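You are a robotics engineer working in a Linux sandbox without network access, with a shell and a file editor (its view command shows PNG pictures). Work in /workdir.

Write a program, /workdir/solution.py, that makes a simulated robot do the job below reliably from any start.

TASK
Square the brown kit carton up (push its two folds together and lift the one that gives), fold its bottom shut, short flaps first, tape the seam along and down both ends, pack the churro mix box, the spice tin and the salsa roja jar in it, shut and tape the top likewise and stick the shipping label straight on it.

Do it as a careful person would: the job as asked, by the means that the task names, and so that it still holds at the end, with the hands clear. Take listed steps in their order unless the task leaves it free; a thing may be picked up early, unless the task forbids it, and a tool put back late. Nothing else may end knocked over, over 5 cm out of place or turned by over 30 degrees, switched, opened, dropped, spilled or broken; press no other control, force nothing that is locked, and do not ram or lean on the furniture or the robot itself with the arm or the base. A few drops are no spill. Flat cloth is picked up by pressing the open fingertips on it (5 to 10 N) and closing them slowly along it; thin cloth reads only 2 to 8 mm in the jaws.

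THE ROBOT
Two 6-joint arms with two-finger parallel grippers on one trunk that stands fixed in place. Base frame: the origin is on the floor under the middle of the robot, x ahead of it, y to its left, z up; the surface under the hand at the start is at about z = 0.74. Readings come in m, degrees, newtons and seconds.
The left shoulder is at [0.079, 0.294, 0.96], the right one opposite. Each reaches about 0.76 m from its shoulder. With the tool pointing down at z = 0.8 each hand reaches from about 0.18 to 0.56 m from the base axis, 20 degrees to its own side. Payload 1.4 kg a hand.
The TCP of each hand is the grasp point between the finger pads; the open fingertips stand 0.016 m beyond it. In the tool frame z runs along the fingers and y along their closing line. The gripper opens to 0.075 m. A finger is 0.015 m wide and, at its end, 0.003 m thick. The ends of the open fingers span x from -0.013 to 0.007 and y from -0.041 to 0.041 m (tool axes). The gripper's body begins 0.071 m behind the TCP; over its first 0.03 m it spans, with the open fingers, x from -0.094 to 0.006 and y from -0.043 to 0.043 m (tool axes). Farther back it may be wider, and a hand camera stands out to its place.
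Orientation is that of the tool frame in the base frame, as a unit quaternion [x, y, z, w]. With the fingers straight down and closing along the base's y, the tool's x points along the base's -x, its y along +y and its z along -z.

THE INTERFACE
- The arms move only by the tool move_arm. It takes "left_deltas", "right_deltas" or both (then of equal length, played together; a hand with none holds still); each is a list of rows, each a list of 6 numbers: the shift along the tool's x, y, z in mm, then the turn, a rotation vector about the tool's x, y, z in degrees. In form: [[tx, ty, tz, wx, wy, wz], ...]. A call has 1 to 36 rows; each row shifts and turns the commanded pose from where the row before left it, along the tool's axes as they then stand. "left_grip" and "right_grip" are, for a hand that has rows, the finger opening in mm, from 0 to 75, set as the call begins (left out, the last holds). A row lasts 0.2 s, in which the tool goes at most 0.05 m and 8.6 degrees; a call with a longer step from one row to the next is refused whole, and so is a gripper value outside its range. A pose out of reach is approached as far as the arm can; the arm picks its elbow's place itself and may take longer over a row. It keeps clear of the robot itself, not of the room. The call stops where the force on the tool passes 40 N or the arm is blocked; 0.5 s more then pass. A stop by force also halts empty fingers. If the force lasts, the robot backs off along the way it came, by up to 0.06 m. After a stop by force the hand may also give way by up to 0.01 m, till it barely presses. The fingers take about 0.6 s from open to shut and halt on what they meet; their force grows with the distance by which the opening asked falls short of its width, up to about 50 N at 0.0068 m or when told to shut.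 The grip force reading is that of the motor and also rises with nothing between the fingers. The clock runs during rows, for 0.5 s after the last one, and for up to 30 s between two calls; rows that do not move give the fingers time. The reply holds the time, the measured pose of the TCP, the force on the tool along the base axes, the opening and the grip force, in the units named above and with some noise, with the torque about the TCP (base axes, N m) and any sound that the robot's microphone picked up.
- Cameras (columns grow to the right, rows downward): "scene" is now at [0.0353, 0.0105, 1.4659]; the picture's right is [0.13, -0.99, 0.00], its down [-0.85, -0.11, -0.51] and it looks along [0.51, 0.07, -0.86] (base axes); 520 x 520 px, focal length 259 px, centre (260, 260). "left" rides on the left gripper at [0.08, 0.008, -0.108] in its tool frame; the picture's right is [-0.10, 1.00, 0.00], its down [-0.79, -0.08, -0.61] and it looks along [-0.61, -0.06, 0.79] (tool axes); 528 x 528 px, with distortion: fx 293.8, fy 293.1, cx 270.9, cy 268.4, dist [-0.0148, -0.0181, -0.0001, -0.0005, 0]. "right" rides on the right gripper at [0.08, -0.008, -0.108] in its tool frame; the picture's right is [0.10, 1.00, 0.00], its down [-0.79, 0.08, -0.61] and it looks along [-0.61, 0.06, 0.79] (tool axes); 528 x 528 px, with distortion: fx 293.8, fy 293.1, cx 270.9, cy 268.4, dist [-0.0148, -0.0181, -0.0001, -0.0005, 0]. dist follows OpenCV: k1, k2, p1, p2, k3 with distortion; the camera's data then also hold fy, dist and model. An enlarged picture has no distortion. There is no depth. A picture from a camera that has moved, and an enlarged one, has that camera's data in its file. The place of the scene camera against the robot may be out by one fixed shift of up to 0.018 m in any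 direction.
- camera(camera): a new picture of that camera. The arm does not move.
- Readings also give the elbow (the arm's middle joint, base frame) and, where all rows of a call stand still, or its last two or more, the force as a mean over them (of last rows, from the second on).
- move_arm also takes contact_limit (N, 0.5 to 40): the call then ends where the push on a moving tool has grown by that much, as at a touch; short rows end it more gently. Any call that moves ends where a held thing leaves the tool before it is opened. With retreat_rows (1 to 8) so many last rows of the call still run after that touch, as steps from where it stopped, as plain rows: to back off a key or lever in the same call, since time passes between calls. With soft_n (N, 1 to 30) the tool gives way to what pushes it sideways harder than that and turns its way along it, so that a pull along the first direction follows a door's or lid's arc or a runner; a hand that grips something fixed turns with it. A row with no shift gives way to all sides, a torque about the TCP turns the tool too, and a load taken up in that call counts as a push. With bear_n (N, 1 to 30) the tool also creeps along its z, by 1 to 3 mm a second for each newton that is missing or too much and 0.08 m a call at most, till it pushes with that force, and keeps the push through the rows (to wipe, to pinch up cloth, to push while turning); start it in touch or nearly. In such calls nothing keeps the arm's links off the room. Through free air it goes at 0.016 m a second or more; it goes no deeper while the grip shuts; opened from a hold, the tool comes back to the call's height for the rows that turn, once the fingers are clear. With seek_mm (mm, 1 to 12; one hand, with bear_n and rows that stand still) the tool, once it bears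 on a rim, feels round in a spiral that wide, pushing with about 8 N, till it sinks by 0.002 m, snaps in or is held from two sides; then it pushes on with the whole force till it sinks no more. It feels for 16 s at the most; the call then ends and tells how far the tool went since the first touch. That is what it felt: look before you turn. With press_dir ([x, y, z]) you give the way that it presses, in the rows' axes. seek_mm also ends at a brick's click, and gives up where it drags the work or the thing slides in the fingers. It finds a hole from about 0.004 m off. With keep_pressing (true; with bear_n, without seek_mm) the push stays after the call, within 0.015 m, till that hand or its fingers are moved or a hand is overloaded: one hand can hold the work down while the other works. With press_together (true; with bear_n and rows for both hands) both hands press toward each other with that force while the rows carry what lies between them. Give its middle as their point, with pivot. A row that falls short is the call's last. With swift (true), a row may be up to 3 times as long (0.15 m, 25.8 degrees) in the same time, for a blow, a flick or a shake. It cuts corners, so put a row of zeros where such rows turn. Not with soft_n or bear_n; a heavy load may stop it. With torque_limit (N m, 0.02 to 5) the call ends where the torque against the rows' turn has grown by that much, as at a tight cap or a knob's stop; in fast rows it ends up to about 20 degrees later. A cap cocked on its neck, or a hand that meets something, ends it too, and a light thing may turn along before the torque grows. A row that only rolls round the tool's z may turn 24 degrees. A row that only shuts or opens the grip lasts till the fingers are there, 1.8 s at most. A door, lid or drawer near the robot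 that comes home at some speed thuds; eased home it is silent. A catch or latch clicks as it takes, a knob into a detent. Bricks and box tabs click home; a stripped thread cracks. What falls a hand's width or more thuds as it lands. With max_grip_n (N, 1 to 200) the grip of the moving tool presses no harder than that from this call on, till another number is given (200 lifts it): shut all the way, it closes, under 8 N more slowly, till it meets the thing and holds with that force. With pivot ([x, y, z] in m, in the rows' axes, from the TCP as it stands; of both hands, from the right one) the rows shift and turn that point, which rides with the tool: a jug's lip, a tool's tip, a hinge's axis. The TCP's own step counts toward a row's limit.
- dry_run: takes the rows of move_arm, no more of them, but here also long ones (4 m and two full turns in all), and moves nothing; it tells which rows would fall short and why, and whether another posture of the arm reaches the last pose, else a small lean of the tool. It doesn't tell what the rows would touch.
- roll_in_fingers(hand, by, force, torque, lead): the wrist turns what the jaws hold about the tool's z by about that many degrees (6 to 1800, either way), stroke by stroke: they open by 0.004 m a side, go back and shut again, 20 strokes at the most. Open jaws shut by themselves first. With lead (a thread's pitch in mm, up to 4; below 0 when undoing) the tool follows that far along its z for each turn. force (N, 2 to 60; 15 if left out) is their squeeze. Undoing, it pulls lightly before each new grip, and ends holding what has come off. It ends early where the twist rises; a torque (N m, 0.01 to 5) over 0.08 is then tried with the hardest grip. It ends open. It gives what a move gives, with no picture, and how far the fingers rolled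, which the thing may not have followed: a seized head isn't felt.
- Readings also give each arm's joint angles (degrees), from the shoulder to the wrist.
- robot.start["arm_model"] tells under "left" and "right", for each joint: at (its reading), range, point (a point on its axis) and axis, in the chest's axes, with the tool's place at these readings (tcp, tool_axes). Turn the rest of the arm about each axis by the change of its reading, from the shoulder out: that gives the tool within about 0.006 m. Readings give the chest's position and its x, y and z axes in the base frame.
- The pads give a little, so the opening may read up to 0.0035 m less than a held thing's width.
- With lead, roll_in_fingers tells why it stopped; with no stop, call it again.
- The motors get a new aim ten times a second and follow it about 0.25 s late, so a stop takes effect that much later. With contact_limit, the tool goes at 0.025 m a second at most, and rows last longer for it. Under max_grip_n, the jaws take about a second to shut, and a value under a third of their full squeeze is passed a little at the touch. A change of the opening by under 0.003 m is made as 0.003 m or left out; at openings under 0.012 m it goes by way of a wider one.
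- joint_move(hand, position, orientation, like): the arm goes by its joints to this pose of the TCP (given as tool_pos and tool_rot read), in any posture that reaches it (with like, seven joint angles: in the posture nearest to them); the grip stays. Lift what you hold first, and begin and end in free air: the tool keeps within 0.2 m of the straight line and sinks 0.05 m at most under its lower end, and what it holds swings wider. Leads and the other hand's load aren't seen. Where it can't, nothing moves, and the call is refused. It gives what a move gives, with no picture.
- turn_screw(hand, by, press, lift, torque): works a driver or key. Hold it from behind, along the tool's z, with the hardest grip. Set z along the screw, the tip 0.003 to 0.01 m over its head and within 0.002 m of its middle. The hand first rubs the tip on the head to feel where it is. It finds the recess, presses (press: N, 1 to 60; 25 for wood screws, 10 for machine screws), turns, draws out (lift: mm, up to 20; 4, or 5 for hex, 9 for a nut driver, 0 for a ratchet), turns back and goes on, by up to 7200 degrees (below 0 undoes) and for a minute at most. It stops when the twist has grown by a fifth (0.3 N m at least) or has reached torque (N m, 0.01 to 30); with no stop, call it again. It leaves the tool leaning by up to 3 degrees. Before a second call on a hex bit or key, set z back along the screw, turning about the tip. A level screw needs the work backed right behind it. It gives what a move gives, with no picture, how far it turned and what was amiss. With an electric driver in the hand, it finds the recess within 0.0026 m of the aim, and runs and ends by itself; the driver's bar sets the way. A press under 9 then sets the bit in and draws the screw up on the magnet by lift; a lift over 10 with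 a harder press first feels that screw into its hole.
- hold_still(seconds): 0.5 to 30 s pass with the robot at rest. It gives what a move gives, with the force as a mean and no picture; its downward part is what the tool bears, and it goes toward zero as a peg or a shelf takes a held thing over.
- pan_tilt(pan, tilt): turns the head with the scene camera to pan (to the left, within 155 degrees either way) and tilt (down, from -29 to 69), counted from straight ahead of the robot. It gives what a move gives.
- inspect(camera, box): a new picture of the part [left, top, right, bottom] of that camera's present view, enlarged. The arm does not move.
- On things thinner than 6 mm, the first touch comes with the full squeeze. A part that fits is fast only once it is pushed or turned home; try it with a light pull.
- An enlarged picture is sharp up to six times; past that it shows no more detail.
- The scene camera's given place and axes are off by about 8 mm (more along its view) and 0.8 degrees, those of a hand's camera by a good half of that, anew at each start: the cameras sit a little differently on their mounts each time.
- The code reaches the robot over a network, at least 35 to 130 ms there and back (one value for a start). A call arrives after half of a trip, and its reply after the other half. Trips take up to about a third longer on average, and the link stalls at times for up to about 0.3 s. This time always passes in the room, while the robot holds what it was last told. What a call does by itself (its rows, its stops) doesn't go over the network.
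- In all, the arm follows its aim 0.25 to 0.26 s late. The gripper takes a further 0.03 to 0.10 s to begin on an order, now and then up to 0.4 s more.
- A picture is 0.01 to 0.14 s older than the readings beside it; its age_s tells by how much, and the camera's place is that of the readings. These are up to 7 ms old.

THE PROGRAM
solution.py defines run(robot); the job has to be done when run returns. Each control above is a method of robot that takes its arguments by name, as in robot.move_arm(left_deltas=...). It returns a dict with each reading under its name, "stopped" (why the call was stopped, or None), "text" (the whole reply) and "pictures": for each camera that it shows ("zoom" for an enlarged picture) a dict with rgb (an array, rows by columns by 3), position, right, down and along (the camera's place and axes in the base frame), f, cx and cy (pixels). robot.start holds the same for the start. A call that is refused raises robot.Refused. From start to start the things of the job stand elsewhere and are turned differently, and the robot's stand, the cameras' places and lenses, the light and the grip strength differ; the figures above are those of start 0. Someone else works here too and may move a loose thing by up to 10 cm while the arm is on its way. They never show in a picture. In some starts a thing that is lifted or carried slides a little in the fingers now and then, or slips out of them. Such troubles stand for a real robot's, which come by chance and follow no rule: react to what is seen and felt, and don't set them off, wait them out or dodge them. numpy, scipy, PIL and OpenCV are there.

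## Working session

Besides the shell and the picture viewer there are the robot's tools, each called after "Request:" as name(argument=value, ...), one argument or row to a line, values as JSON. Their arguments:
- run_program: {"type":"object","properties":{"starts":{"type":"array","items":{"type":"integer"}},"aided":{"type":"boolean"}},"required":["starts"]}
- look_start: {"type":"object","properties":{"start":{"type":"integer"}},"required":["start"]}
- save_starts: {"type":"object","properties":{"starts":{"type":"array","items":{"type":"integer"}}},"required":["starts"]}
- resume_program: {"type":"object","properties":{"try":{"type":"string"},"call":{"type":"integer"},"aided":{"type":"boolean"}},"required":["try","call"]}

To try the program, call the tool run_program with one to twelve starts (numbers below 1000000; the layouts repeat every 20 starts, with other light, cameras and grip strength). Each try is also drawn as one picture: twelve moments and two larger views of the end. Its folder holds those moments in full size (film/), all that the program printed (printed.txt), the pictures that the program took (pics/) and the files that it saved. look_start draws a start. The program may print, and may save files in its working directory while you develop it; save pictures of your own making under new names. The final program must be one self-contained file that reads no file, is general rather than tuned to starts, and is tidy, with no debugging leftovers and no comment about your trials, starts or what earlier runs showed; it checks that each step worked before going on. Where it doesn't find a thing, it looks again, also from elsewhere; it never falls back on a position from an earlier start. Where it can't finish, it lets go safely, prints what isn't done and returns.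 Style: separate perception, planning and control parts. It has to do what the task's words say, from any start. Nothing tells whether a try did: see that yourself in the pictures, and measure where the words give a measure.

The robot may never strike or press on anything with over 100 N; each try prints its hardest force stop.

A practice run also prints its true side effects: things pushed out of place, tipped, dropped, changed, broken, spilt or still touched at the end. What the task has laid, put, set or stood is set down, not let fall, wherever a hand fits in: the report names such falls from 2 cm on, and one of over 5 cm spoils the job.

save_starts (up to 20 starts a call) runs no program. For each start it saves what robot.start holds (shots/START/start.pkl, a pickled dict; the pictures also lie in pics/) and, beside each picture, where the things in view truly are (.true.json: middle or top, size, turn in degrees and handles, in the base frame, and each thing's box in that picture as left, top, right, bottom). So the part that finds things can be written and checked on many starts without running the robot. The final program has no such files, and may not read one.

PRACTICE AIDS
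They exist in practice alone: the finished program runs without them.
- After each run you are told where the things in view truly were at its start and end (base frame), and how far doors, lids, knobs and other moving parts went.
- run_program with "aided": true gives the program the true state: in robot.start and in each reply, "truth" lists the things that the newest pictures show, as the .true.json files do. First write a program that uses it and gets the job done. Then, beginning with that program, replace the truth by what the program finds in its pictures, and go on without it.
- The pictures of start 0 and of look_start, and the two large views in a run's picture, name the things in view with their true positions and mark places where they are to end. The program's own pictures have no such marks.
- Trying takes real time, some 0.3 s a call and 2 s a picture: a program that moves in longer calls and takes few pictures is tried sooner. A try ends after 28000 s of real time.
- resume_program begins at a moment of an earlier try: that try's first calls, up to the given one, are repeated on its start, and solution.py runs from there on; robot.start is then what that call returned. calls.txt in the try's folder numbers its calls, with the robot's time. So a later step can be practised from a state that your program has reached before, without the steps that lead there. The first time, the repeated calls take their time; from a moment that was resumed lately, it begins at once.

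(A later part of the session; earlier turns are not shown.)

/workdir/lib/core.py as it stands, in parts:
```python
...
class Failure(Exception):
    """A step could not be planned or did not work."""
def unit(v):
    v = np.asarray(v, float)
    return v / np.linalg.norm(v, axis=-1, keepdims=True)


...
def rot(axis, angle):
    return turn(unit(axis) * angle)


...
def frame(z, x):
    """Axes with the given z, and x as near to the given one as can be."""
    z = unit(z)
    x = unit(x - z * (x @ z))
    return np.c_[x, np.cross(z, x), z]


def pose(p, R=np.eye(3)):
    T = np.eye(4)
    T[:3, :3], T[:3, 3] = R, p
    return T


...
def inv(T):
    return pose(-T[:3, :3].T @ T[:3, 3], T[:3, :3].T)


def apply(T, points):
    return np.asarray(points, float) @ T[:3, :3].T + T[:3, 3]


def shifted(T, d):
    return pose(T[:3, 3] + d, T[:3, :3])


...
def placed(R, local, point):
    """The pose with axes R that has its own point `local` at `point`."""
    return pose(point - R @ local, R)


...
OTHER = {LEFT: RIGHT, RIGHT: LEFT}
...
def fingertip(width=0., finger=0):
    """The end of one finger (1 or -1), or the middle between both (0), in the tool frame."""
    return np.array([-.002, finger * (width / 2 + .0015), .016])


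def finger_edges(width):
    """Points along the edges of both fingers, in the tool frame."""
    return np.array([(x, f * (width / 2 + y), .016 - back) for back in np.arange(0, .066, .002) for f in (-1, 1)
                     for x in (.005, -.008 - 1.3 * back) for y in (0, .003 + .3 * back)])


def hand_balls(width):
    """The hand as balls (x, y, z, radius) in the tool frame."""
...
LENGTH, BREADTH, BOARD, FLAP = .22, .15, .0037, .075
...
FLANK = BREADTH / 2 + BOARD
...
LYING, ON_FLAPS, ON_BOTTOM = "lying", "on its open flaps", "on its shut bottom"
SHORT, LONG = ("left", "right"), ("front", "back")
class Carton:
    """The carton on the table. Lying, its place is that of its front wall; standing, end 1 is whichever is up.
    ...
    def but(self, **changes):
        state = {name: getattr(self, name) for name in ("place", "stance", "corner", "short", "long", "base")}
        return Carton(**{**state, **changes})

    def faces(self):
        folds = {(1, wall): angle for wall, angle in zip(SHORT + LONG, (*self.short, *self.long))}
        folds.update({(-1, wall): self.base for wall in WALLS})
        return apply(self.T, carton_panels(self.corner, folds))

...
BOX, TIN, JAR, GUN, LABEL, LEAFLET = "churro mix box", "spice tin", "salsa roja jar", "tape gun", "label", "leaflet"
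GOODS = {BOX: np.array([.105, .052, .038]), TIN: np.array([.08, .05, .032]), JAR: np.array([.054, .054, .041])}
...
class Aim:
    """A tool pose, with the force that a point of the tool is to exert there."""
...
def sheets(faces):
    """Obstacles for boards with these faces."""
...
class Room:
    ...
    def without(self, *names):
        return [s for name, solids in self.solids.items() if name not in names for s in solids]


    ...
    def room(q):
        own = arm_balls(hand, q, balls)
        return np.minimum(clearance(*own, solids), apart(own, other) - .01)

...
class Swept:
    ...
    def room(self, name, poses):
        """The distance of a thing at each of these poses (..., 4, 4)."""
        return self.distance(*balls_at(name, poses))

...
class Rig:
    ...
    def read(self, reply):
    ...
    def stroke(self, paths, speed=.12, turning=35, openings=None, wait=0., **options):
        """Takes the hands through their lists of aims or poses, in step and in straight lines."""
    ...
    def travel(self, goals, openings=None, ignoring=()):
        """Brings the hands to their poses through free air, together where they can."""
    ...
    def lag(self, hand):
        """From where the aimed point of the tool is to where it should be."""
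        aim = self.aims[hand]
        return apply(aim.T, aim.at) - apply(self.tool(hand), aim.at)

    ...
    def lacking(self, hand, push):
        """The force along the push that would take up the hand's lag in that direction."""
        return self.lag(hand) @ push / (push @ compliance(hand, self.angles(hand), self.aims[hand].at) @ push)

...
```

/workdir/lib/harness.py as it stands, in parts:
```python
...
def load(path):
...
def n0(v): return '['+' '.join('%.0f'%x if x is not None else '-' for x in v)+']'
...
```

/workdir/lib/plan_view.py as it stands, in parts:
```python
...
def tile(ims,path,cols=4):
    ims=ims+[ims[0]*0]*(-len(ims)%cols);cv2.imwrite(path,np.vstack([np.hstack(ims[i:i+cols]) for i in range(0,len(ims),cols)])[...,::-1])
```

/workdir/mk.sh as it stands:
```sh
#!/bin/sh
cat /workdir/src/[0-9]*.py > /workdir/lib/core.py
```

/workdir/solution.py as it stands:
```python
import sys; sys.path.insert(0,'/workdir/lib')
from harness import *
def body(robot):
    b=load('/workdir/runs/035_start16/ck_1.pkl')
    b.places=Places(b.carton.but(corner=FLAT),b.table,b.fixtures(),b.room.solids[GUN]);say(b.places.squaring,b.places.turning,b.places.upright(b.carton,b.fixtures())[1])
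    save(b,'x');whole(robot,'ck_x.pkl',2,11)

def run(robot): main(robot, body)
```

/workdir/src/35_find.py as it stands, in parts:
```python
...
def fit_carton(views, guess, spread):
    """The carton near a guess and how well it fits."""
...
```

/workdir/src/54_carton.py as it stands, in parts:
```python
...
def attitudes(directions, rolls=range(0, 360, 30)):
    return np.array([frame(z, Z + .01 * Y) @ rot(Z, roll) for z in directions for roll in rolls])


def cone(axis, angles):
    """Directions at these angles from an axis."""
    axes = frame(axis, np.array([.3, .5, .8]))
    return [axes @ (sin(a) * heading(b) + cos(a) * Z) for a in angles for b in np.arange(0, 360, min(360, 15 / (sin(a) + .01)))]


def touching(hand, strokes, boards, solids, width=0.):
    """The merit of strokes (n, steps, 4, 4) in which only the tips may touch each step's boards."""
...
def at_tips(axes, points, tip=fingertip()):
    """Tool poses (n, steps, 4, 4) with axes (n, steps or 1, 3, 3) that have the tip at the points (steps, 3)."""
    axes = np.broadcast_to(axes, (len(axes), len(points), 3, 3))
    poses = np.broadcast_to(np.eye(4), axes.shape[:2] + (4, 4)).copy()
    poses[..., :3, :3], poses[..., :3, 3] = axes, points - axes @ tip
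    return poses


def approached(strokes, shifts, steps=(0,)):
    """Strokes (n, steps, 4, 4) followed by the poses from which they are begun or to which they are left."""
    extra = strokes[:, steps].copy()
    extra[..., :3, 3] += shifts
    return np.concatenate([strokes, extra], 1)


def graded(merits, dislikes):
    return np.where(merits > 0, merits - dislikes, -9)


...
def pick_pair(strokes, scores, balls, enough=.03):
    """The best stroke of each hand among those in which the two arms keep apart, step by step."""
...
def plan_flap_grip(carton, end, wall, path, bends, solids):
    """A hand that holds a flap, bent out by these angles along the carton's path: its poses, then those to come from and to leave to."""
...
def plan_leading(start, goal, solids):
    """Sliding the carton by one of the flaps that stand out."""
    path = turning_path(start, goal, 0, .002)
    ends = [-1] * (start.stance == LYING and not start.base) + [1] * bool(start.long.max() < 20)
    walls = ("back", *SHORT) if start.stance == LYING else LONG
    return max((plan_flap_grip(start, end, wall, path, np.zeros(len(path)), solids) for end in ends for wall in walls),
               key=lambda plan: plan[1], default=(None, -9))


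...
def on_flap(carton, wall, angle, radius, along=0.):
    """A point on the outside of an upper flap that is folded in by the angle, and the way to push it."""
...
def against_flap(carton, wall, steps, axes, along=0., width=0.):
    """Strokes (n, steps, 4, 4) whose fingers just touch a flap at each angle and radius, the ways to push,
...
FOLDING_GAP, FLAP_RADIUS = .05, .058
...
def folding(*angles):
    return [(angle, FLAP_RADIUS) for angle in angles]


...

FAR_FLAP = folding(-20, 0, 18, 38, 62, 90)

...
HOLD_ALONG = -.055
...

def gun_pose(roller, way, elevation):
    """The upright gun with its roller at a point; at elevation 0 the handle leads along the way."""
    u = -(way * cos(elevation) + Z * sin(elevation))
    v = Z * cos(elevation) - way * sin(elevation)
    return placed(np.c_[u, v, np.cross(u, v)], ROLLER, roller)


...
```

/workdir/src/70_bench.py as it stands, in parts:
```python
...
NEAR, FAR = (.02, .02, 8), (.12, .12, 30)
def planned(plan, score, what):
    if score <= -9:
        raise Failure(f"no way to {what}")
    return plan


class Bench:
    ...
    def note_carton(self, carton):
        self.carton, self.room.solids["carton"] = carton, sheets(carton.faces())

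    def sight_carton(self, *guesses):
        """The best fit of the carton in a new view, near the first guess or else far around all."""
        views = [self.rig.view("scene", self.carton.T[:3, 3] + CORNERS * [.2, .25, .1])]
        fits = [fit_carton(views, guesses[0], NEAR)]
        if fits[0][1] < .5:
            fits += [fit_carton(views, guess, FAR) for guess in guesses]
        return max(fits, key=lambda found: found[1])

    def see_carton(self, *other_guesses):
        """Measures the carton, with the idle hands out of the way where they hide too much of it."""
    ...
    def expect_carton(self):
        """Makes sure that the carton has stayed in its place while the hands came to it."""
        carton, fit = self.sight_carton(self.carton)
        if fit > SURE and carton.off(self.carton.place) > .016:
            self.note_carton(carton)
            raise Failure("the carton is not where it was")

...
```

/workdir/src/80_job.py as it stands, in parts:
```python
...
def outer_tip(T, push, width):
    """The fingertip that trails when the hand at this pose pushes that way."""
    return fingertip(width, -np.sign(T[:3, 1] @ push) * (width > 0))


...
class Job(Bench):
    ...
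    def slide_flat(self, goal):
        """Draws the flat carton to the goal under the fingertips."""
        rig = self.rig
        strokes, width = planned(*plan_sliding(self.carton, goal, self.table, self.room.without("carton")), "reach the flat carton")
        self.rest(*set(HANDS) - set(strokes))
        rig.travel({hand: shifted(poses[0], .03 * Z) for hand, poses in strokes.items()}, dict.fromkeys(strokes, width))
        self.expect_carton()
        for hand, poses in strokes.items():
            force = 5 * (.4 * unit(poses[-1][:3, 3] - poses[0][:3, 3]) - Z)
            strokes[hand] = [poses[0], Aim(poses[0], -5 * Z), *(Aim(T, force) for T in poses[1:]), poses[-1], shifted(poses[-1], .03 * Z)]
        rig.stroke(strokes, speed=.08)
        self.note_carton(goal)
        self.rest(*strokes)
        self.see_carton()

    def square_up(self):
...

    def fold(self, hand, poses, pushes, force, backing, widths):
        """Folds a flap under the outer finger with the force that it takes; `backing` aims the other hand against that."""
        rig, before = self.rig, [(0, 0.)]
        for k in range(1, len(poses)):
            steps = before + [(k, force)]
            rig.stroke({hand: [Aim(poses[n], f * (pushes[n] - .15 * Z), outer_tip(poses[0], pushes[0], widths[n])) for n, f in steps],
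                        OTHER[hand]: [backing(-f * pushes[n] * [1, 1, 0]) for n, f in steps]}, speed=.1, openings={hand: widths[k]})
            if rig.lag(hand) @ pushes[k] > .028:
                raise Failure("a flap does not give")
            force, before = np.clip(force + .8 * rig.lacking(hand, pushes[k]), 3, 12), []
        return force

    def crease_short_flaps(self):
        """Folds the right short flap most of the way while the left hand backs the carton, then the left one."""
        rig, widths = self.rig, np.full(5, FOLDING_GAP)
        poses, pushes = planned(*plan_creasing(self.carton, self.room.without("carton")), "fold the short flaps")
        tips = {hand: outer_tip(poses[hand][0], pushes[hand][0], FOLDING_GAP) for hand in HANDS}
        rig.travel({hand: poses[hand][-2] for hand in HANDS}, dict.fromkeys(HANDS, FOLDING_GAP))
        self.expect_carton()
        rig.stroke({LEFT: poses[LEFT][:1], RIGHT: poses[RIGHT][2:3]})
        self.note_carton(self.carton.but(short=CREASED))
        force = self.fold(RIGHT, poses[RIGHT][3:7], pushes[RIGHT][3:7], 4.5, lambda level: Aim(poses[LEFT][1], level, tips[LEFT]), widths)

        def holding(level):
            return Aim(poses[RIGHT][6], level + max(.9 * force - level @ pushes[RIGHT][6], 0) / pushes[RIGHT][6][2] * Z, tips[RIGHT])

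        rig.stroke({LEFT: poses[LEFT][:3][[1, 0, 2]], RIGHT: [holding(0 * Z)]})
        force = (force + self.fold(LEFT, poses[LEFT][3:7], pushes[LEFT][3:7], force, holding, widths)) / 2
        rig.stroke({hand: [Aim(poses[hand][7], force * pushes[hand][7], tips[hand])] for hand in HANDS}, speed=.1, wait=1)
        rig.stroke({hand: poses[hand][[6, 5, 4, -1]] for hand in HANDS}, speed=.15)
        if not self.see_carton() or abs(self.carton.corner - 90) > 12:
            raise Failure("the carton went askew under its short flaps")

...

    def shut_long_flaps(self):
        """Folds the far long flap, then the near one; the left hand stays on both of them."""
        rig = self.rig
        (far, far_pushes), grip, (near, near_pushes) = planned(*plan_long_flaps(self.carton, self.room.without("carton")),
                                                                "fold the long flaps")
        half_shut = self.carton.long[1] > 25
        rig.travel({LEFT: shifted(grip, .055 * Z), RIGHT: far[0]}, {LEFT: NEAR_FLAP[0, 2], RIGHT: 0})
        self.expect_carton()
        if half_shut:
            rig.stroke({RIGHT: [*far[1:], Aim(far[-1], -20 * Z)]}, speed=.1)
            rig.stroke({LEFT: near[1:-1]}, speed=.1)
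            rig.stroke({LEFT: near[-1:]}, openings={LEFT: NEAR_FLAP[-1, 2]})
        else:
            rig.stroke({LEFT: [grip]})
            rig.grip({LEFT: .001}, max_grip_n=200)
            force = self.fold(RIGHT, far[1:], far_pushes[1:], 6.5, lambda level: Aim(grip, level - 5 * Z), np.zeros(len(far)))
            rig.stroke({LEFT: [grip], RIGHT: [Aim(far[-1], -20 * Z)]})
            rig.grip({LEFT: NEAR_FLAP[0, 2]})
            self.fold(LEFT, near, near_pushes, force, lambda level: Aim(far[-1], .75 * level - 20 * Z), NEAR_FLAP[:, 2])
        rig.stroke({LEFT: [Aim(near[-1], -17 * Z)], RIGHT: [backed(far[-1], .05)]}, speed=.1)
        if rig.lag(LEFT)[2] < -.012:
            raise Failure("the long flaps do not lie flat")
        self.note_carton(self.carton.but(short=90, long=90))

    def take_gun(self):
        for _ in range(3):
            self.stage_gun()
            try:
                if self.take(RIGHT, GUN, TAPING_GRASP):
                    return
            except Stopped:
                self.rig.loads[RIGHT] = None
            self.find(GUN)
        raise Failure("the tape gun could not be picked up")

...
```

```bash
cd /workdir; python - <<'E'
p='src/54_carton.py';s=open(p).read()
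old=s[s.index("FAR_FLAP = folding("):s.index("def gun_pose")]
new='''HOLD_ALONG = -.055  # where along the seam the left hand works on the long flaps


def right_attitudes(carton):
    """Tool axes for the right hand at the far side, and how far they are from the handiest."""
    wanted = carton.lid[:3, :3] @ unit([-.6, -.1, -1])
    axes = attitudes(cone(wanted, (0, 12, 24, 36)), range(0, 360, 20))
    return axes, 1 - axes[:, :, 2] @ wanted


def plan_far_flap(carton, solids):
    """The right fingertip creases the far long flap while the left hand grips the near one."""
    steps = folding(-20, 0, 18, 36, 52, 70, 90)
    boards = [sheets(carton.but(short=90, long=(max(angle, 0), carton.long[1])).faces()) for angle, _ in steps]
    axes, dislikes = right_attitudes(carton)
    right, pushes, off = against_flap(carton, "front", steps, axes, HOLD_ALONG + .06)
    right_scores = graded(touching(RIGHT, right, boards, solids), dislikes + 30 * off[:, 2:].max(1))
    point, push = on_flap(carton, "back", 0, .048, HOLD_ALONG)
    styles = np.array(list(itertools.product((10, 20, 30, 40), (-1, 1))))
    left = np.array([[pose(point + BOARD / 2 * push, carton.lid[:3, :3] @ rot(Y, -lean) @ frame(-Z, side * X))] for lean, side in styles])
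    left_scores = graded(touching(LEFT, approached(left, .055 * Z), boards[:1], solids, NEAR_FLAP[0, 2]), np.abs(styles - [30, -1]) @ [.01, .1])
    poses, score = pick_pair({LEFT: left[:, [0] * len(steps)], RIGHT: right}, {LEFT: left_scores, RIGHT: right_scores},
                             {LEFT: hand_balls(NEAR_FLAP[0, 2]), RIGHT: hand_balls(0)})
    return poses and (poses[LEFT][0], poses[RIGHT], pushes), score


# The near long flap's angle, and the left hand's roll about the seam and its opening.
NEAR_FLAP = np.array([(-12, 22, .06), (0, 22, .06), (18, 22, .06), (36, 18, .06), (54, 12, .058), (72, 5, .052), (90, 0, .042)])


def plan_near_flap(carton, solids):
    """One left finger shuts the near long flap and the other the creased far one; the right hand backs the far wall in line with them."""
    R = carton.lid[:3, :3]
    boards = [sheets(carton.but(short=90, long=np.maximum(angle, carton.long)).faces()) for angle in NEAR_FLAP[:4, 0]]
    points, pushes = map(np.array, zip(*(on_flap(carton, "back", angle, FLAP_RADIUS, HOLD_ALONG) for angle in NEAR_FLAP[:, 0])))
    styles = np.array(list(itertools.product((20, 30, 40), (-1, 1), (-10, 0, 10, 20))))
    left = np.array([[placed(R @ rot(X, roll) @ rot(Z, yaw) @ rot(Y, -lean) @ frame(-Z, side * X), fingertip(width, side), point)
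                      for (_, roll, width), point in zip(NEAR_FLAP, points)] for lean, side, yaw in styles])
    left_scores = graded(touching(LEFT, approached(left, .05 * Z), boards, solids, NEAR_FLAP[0, 2]),
                         np.abs(styles - [30, -1, 0]) @ [.01, .1, .005])
    axes, dislikes = right_attitudes(carton)
    edges = np.einsum("nij,pj->npi", R.T @ axes, finger_edges(0) - fingertip())
    off = np.where(edges[..., 2] < .024, -edges[..., 1], 0).max(1)
    aside = np.array([0, .012, .025])
    right = np.concatenate([at_tips(axes[:, None], apply(carton.lid, [(HOLD_ALONG + x, FLANK, -.02)])) for x in aside])
    right[:, 0, :3, 3] += np.tile(off, len(aside))[:, None] * R[:, 1]
    right = approached(right, np.array([.02 * R[:, 1], .025 * R[:, 1] + .04 * Z]), (0, 0))
    right_scores = graded(touching(RIGHT, right[:, 1:], boards[:1], solids), (dislikes + 25 * off + 15 * aside[:, None]).ravel())
    poses, score = pick_pair({LEFT: left[:, [0, 1, 2, 3, 4, 5, 6, 6]], RIGHT: right[:, [0] * 6 + [1, 2]]}, {LEFT: left_scores, RIGHT: right_scores},
                             {LEFT: hand_balls(NEAR_FLAP[0, 2]), RIGHT: hand_balls(0)}, .02)
    return poses and (poses[LEFT][:-1], pushes, poses[RIGHT][-3:]), score


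'''
s=s.replace(old,new)
s=s.replace('''    ends = [-1] * (start.stance == LYING and not start.base) + [1] * bool(start.long.max() < 20)
    walls = ("back", *SHORT) if start.stance == LYING else LONG
    return max((plan_flap_grip(start, end, wall, path, np.zeros(len(path)), solids) for end in ends for wall in walls),
''','''    if start.stance == LYING:
        flaps = itertools.product([-1] * (not start.base) + [1] * bool(start.long.max() < 20), ("back", *SHORT))
    else:
        flaps = [(1, wall) for wall, angle in zip(LONG, start.long) if angle < 20]
    return max((plan_flap_grip(start, *flap, path, np.zeros(len(path)), solids) for flap in flaps),
''')
open(p,'w').write(s)

p='src/80_job.py';s=open(p).read()
old=s[s.index("    def fold(self"):s.index("    def crease_short_flaps")]
new='''    def fold(self, hand, poses, pushes, force, backing, widths):
        """Folds a flap under the outer finger with the force that it takes; `backing` aims the other hand against that."""
        rig, before, drift = self.rig, [(0, 0.)], 0 * Z
        for k in range(1, len(poses)):
            steps = before + [(k, force)]
            tips = [outer_tip(poses[0], pushes[0], widths[n]) for n, _ in steps]
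            rig.stroke({hand: [Aim(shifted(poses[n], drift), f * (pushes[n] - .15 * Z), tip) for (n, f), tip in zip(steps, tips)],
                        OTHER[hand]: [backing(-f * pushes[n] * [1, 1, 0]) for n, f in steps]}, speed=.1, openings={hand: widths[k]})
            if rig.lag(hand) @ pushes[k] > .028:
                raise Failure("a flap does not give")
            force, before = np.clip(force + .8 * rig.lacking(hand, pushes[k]), 3, 9.5), []
            drift = -(rig.lag(OTHER[hand]) @ unit(pushes[0] * [1, 1, 0])) * unit(pushes[0] * [1, 1, 0])
        return force

'''
s=s.replace(old,new)
old=s[s.index("    def shut_long_flaps"):s.index("    def take_gun")]
new='''    def crease_far_flap(self):
        rig = self.rig
        grip, poses, pushes = planned(*plan_far_flap(self.carton, self.room.without("carton")), "fold the far long flap")
        rig.travel({LEFT: shifted(grip, .055 * Z), RIGHT: poses[0]}, {LEFT: NEAR_FLAP[0, 2], RIGHT: 0})
        self.expect_carton()
        rig.stroke({LEFT: [grip]})
        rig.grip({LEFT: .001}, max_grip_n=200)
        self.creased = False
        self.fold(RIGHT, poses[1:], pushes[1:], 6.5, lambda level: Aim(grip, level - 5 * Z), np.zeros(len(poses)))
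        self.creased = True
        rig.stroke({LEFT: [grip], RIGHT: [Aim(poses[-1], -14 * Z)]}, wait=1)
        rig.stroke({RIGHT: [*poses[[5, 4, 3]], shifted(poses[2], .02 * Z)]}, speed=.15)
        rig.grip({LEFT: NEAR_FLAP[0, 2]})
        rig.stroke({LEFT: [shifted(grip, .055 * Z)]}, speed=.15)
        self.note_carton(self.carton.but(long=(48, self.carton.long[1])))
        self.see_carton(self.carton.but(long=(15, self.carton.long[1])))

    def shut_long_flaps(self):
        """Creases the far long flap, then shuts both; the left hand stays on them."""
        rig = self.rig
        if self.carton.long[0] < 35:
            self.crease_far_flap()
        poses, pushes, (back, near, above) = planned(*plan_near_flap(self.carton, self.room.without("carton")), "shut the long flaps")
        first = int(self.carton.long[1] > 25) * 2
        rig.travel({LEFT: shifted(poses[first], .05 * Z), RIGHT: above}, {LEFT: NEAR_FLAP[0, 2], RIGHT: 0})
        self.expect_carton()
        rig.stroke({LEFT: [poses[first]], RIGHT: [near, back]})
        pushes[:3] -= .25 * Z
        self.fold(LEFT, poses[first + 1:-1], pushes[first + 1:-1], 6.5 - 2 * first, lambda level: Aim(back, level), NEAR_FLAP[first + 1:, 2])
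        rig.stroke({LEFT: [Aim(poses[-1], -19 * Z)], RIGHT: [near]}, speed=.1, openings={LEFT: NEAR_FLAP[-1, 2]})
        rig.stroke({RIGHT: [above]}, speed=.15)
        self.note_carton(self.carton.but(short=90, long=90))
        if abs(rig.lag(LEFT)[2]) > .012:
            raise Failure("the long flaps do not lie flat")

'''
s=s.replace(old,new)
s=s.replace('''        self.see_carton()
        roller, brink''','''        self.see_carton(self.carton.but(long=(50, 0)), self.carton.but(long=(90, 0)))
        if self.carton.long.min() < 75:
            raise Failure("the long flaps are not shut")
        roller, brink''')
open(p,'w').write(s)

p='src/70_bench.py';s=open(p).read()
s=s.replace('''        """The best fit of the carton in a new view, near the first guess or else far around all."""''','''        """The best fit of the carton in a new view, near the guesses or else far around them; the first is favoured."""''')
s=s.replace('''        fits = [fit_carton(views, guesses[0], NEAR)]
        if fits[0][1] < .5:
            fits += [fit_carton(views, guess, FAR) for guess in guesses]
        return max(fits, key=lambda found: found[1])''','''        fits = [fit_carton(views, guess, NEAR) for guess in guesses]
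        if max(fit for _, fit in fits) < .5:
            fits += [fit_carton(views, guess, FAR) for guess in guesses]
        return fits[np.argmax([fit + .04 * (k % len(guesses) == 0) for k, (_, fit) in enumerate(fits)])]''')
open(p,'w').write(s)
E
./mk.sh; cat > dev/t1.py <<'E'
import sys;sys.path.insert(0,'/workdir/lib')
from harness import *
b,_,_=pickle.load(open('runs/043_start16/ck_2.pkl','rb'))
sol=b.room.without('carton',GUN,*GOODS)[:1]
c=Carton((.46,-.165,-83),ON_FLAPS,short=90,long=(50,0));(P,_,B),s=plan_near_flap(c,sol)
for T in (P[1],P[-1],B[0]): L=inv(c.lid)@T;print(' tip',n0(apply(L,fingertip())*1e3),'z',L[:3,2],'x',L[:3,0])
for st in (ON_FLAPS,ON_BOTTOM):
  for yaw in (-92,-83,-75):
    print(st,yaw,end=' ')
    for x in (.42,.47): print('  ',x,n0([10*f(Carton((x,y,yaw),st,short=90,long=(l,0)),sol)[1] for f,l in((plan_far_flap,0),(plan_near_flap,50)) for y in (-.19,-.165,-.14)]),end='')
    print()
E
python dev/t1.py; grep -n "def fit_carton" -B1 -A45 src/35_find.py | cut -c1-190
```

```text
 tip [-66 -51 69] z [ 0.604  0.491 -0.628] x [-0.72  -0.002 -0.694]
 tip [-63 4 4] z [ 0.604  0.22  -0.766] x [-0.72  -0.262 -0.643]
 tip [-43 107 -20] z [-0.67   0.264 -0.693] x [-0.639 -0.681  0.358]
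on its open flaps -92    0.42 [5 5 6 7 6 6]   0.47 [-90 3 3 4 4 4]
on its open flaps -83    0.42 [5 5 5 4 4 4]   0.47 [-3 3 3 -4 -2 -2]
on its open flaps -75    0.42 [5 5 5 4 4 4]   0.47 [-0 1 1 -5 -5 -5]
on its shut bottom -92    0.42 [6 6 7 7 7 7]   0.47 [5 5 5 4 4 5]
on its shut bottom -83    0.42 [6 6 6 7 7 7]   0.47 [5 5 5 4 4 4]
on its shut bottom -75    0.42 [5 5 5 7 4 4]   0.47 [2 2 2 1 -5 -5]
65-
66:def fit_carton(views, guess, spread):
67-    """The carton near a guess and how well it fits."""
68-    free = play(guess)
69-    sizes = [np.size(getattr(guess, name)) for name in free]
70-
71-    def model(values):
72-        parts = np.split(values[3:], np.cumsum(sizes)[:-1])
73-        return guess.but(place=values[:3], **{name: part.squeeze()[()] for name, part in zip(free, parts)})
74-
75-    values = np.concatenate([guess.place] + [np.ravel(getattr(guess, name)) for name in free])
76-    stages = [((.012, .03, .06), spread)] if spread[0] > .03 else []
77-    for depths, spread in stages + [((.004, .01, .02), np.minimum(spread, (.025, .025, 10)))]:
78-        probes = [around_outline(view, model(values).faces(), values[:3], depths) for view in views]
79-        values[:3], covered = search_place(probes, "card", values[:3], spread, 4, 300)
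80-    values, share, count = fit_edges(views, lambda v: model(v).faces(), "card", values,
81-                                     np.r_[.01, .01, 4, np.repeat(list(free.values()), sizes)], (.009, .006, .004))
82-    return model(values), share * min(1, count / 60) * ramp(covered, .55, .7)
83-
84-
85-def find_flat_carton(views):
86-    plan = colour_map(views, "card", TABLE + .01) * (GRID[..., 1] < .2)
87-    fits = [fit_carton(views, Carton((x, y + .075, -90), corner=FLAT), (.08, .08, 50)) for x, y in peaks(plan, .25, 2)]
88-    return max(fits, key=lambda found: found[1], default=(None, 0))
89-
90-
91-def find_table(views):
92-    """The table top's front, left and right edge."""
93-    wood = colour_map(views, "wood", TABLE) > .5
94-    rows, columns = np.flatnonzero(wood.sum(1) > .3 / GRID_STEP), np.flatnonzero(wood.sum(0) > .15 / GRID_STEP)
95-    if not len(rows) or not len(columns):
96-        raise Failure("the table is not to be seen")
97-    return GRID[rows[0], 0, 0], GRID[0, columns[-1], 1], GRID[0, columns[0], 1]
98-
99-
100-def find_leaflet(views, behind):
101-    """The place of the foot of the leaflet that leans behind the given point; x runs along the foot."""
102-    xs, half = np.linspace(-1, 1, 25), LEAFLET_SIZE[0] / 2
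103-    sheet = [(x * (half - .005), h * sin(LEAFLET_LEAN), TABLE + h * cos(LEAFLET_LEAN)) for x in xs for h in (.006, .015, .03)]
104-    table = [(x * half, -d, TABLE) for x in xs for d in (.006, .018)]
105-    table += [(side * (half + d), y, TABLE) for side in (-1, 1) for d in (.01, .025, .04) for y in (0, .01, .02)]
106-    wanted = np.arange(len(sheet) + len(table)) < len(sheet)
107-    probes = [(view, np.array(sheet + table), wanted) for view in views]
108-    return search_place(probes, "white", (behind[0] + .3, behind[1], -90), (.17, .25, 30), 6, 1500)
109-
110-
111-def on_table(table):
```

```bash
cd /workdir && ls && wc -l src/*.py && cat dev/y4.py && cat build.sh mk.sh dd
```

```text
build.sh
dd
dev
dry.py
lg
lib
m.png
m2.png
mk.sh
mont.py
pics
runs
shots
solution.py
src
start0
t0.py
tr
   118 src/00_geometry.py
   115 src/10_arm.py
   122 src/20_things.py
   289 src/30_vision.py
   119 src/35_find.py
   114 src/40_calibration.py
   172 src/50_room.py
   126 src/52_handling.py
   398 src/54_carton.py
   125 src/56_packing.py
    82 src/58_places.py
   252 src/60_rig.py
   208 src/70_bench.py
    60 src/75_roller.py
   544 src/80_job.py
    16 src/90_run.py
  2860 total
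def body(robot):
    b=load('/workdir/runs/035_start16/ck_1.pkl')
    b.places=Places(b.carton.but(corner=FLAT),b.table,b.fixtures(),b.room.solids[GUN]);say(b.places.squaring,b.places.turning,b.places.upright(b.carton,b.fixtures())[1])
    save(b,'x');whole(robot,'ck_x.pkl',2,11)
#!/bin/sh
/workdir/mk.sh
( echo "import sys; sys.path.insert(0,'/workdir/lib')"; echo "from harness import *"; cat $1; echo; echo "def run(robot): main(robot, body)" ) > /workdir/solution.py
#!/bin/sh
cat /workdir/src/[0-9]*.py > /workdir/lib/core.py
#!/bin/sh
# dry runs, two at a time; prints failures and totals
cd /workdir; ./build.sh ${SCRIPT:-dev/full.py}
printf '%s\n' "$@" | xargs -P2 -I{} sh -c 'timeout 400 python dry.py {} > /tmp/d{}.txt 2>&1'
for s in "$@"; do grep -E "${PAT:-^==|FAIL|Error|core.py|False \[|found}" /tmp/d$s.txt | cut -c1-170 | head -${N:-12}; done
```

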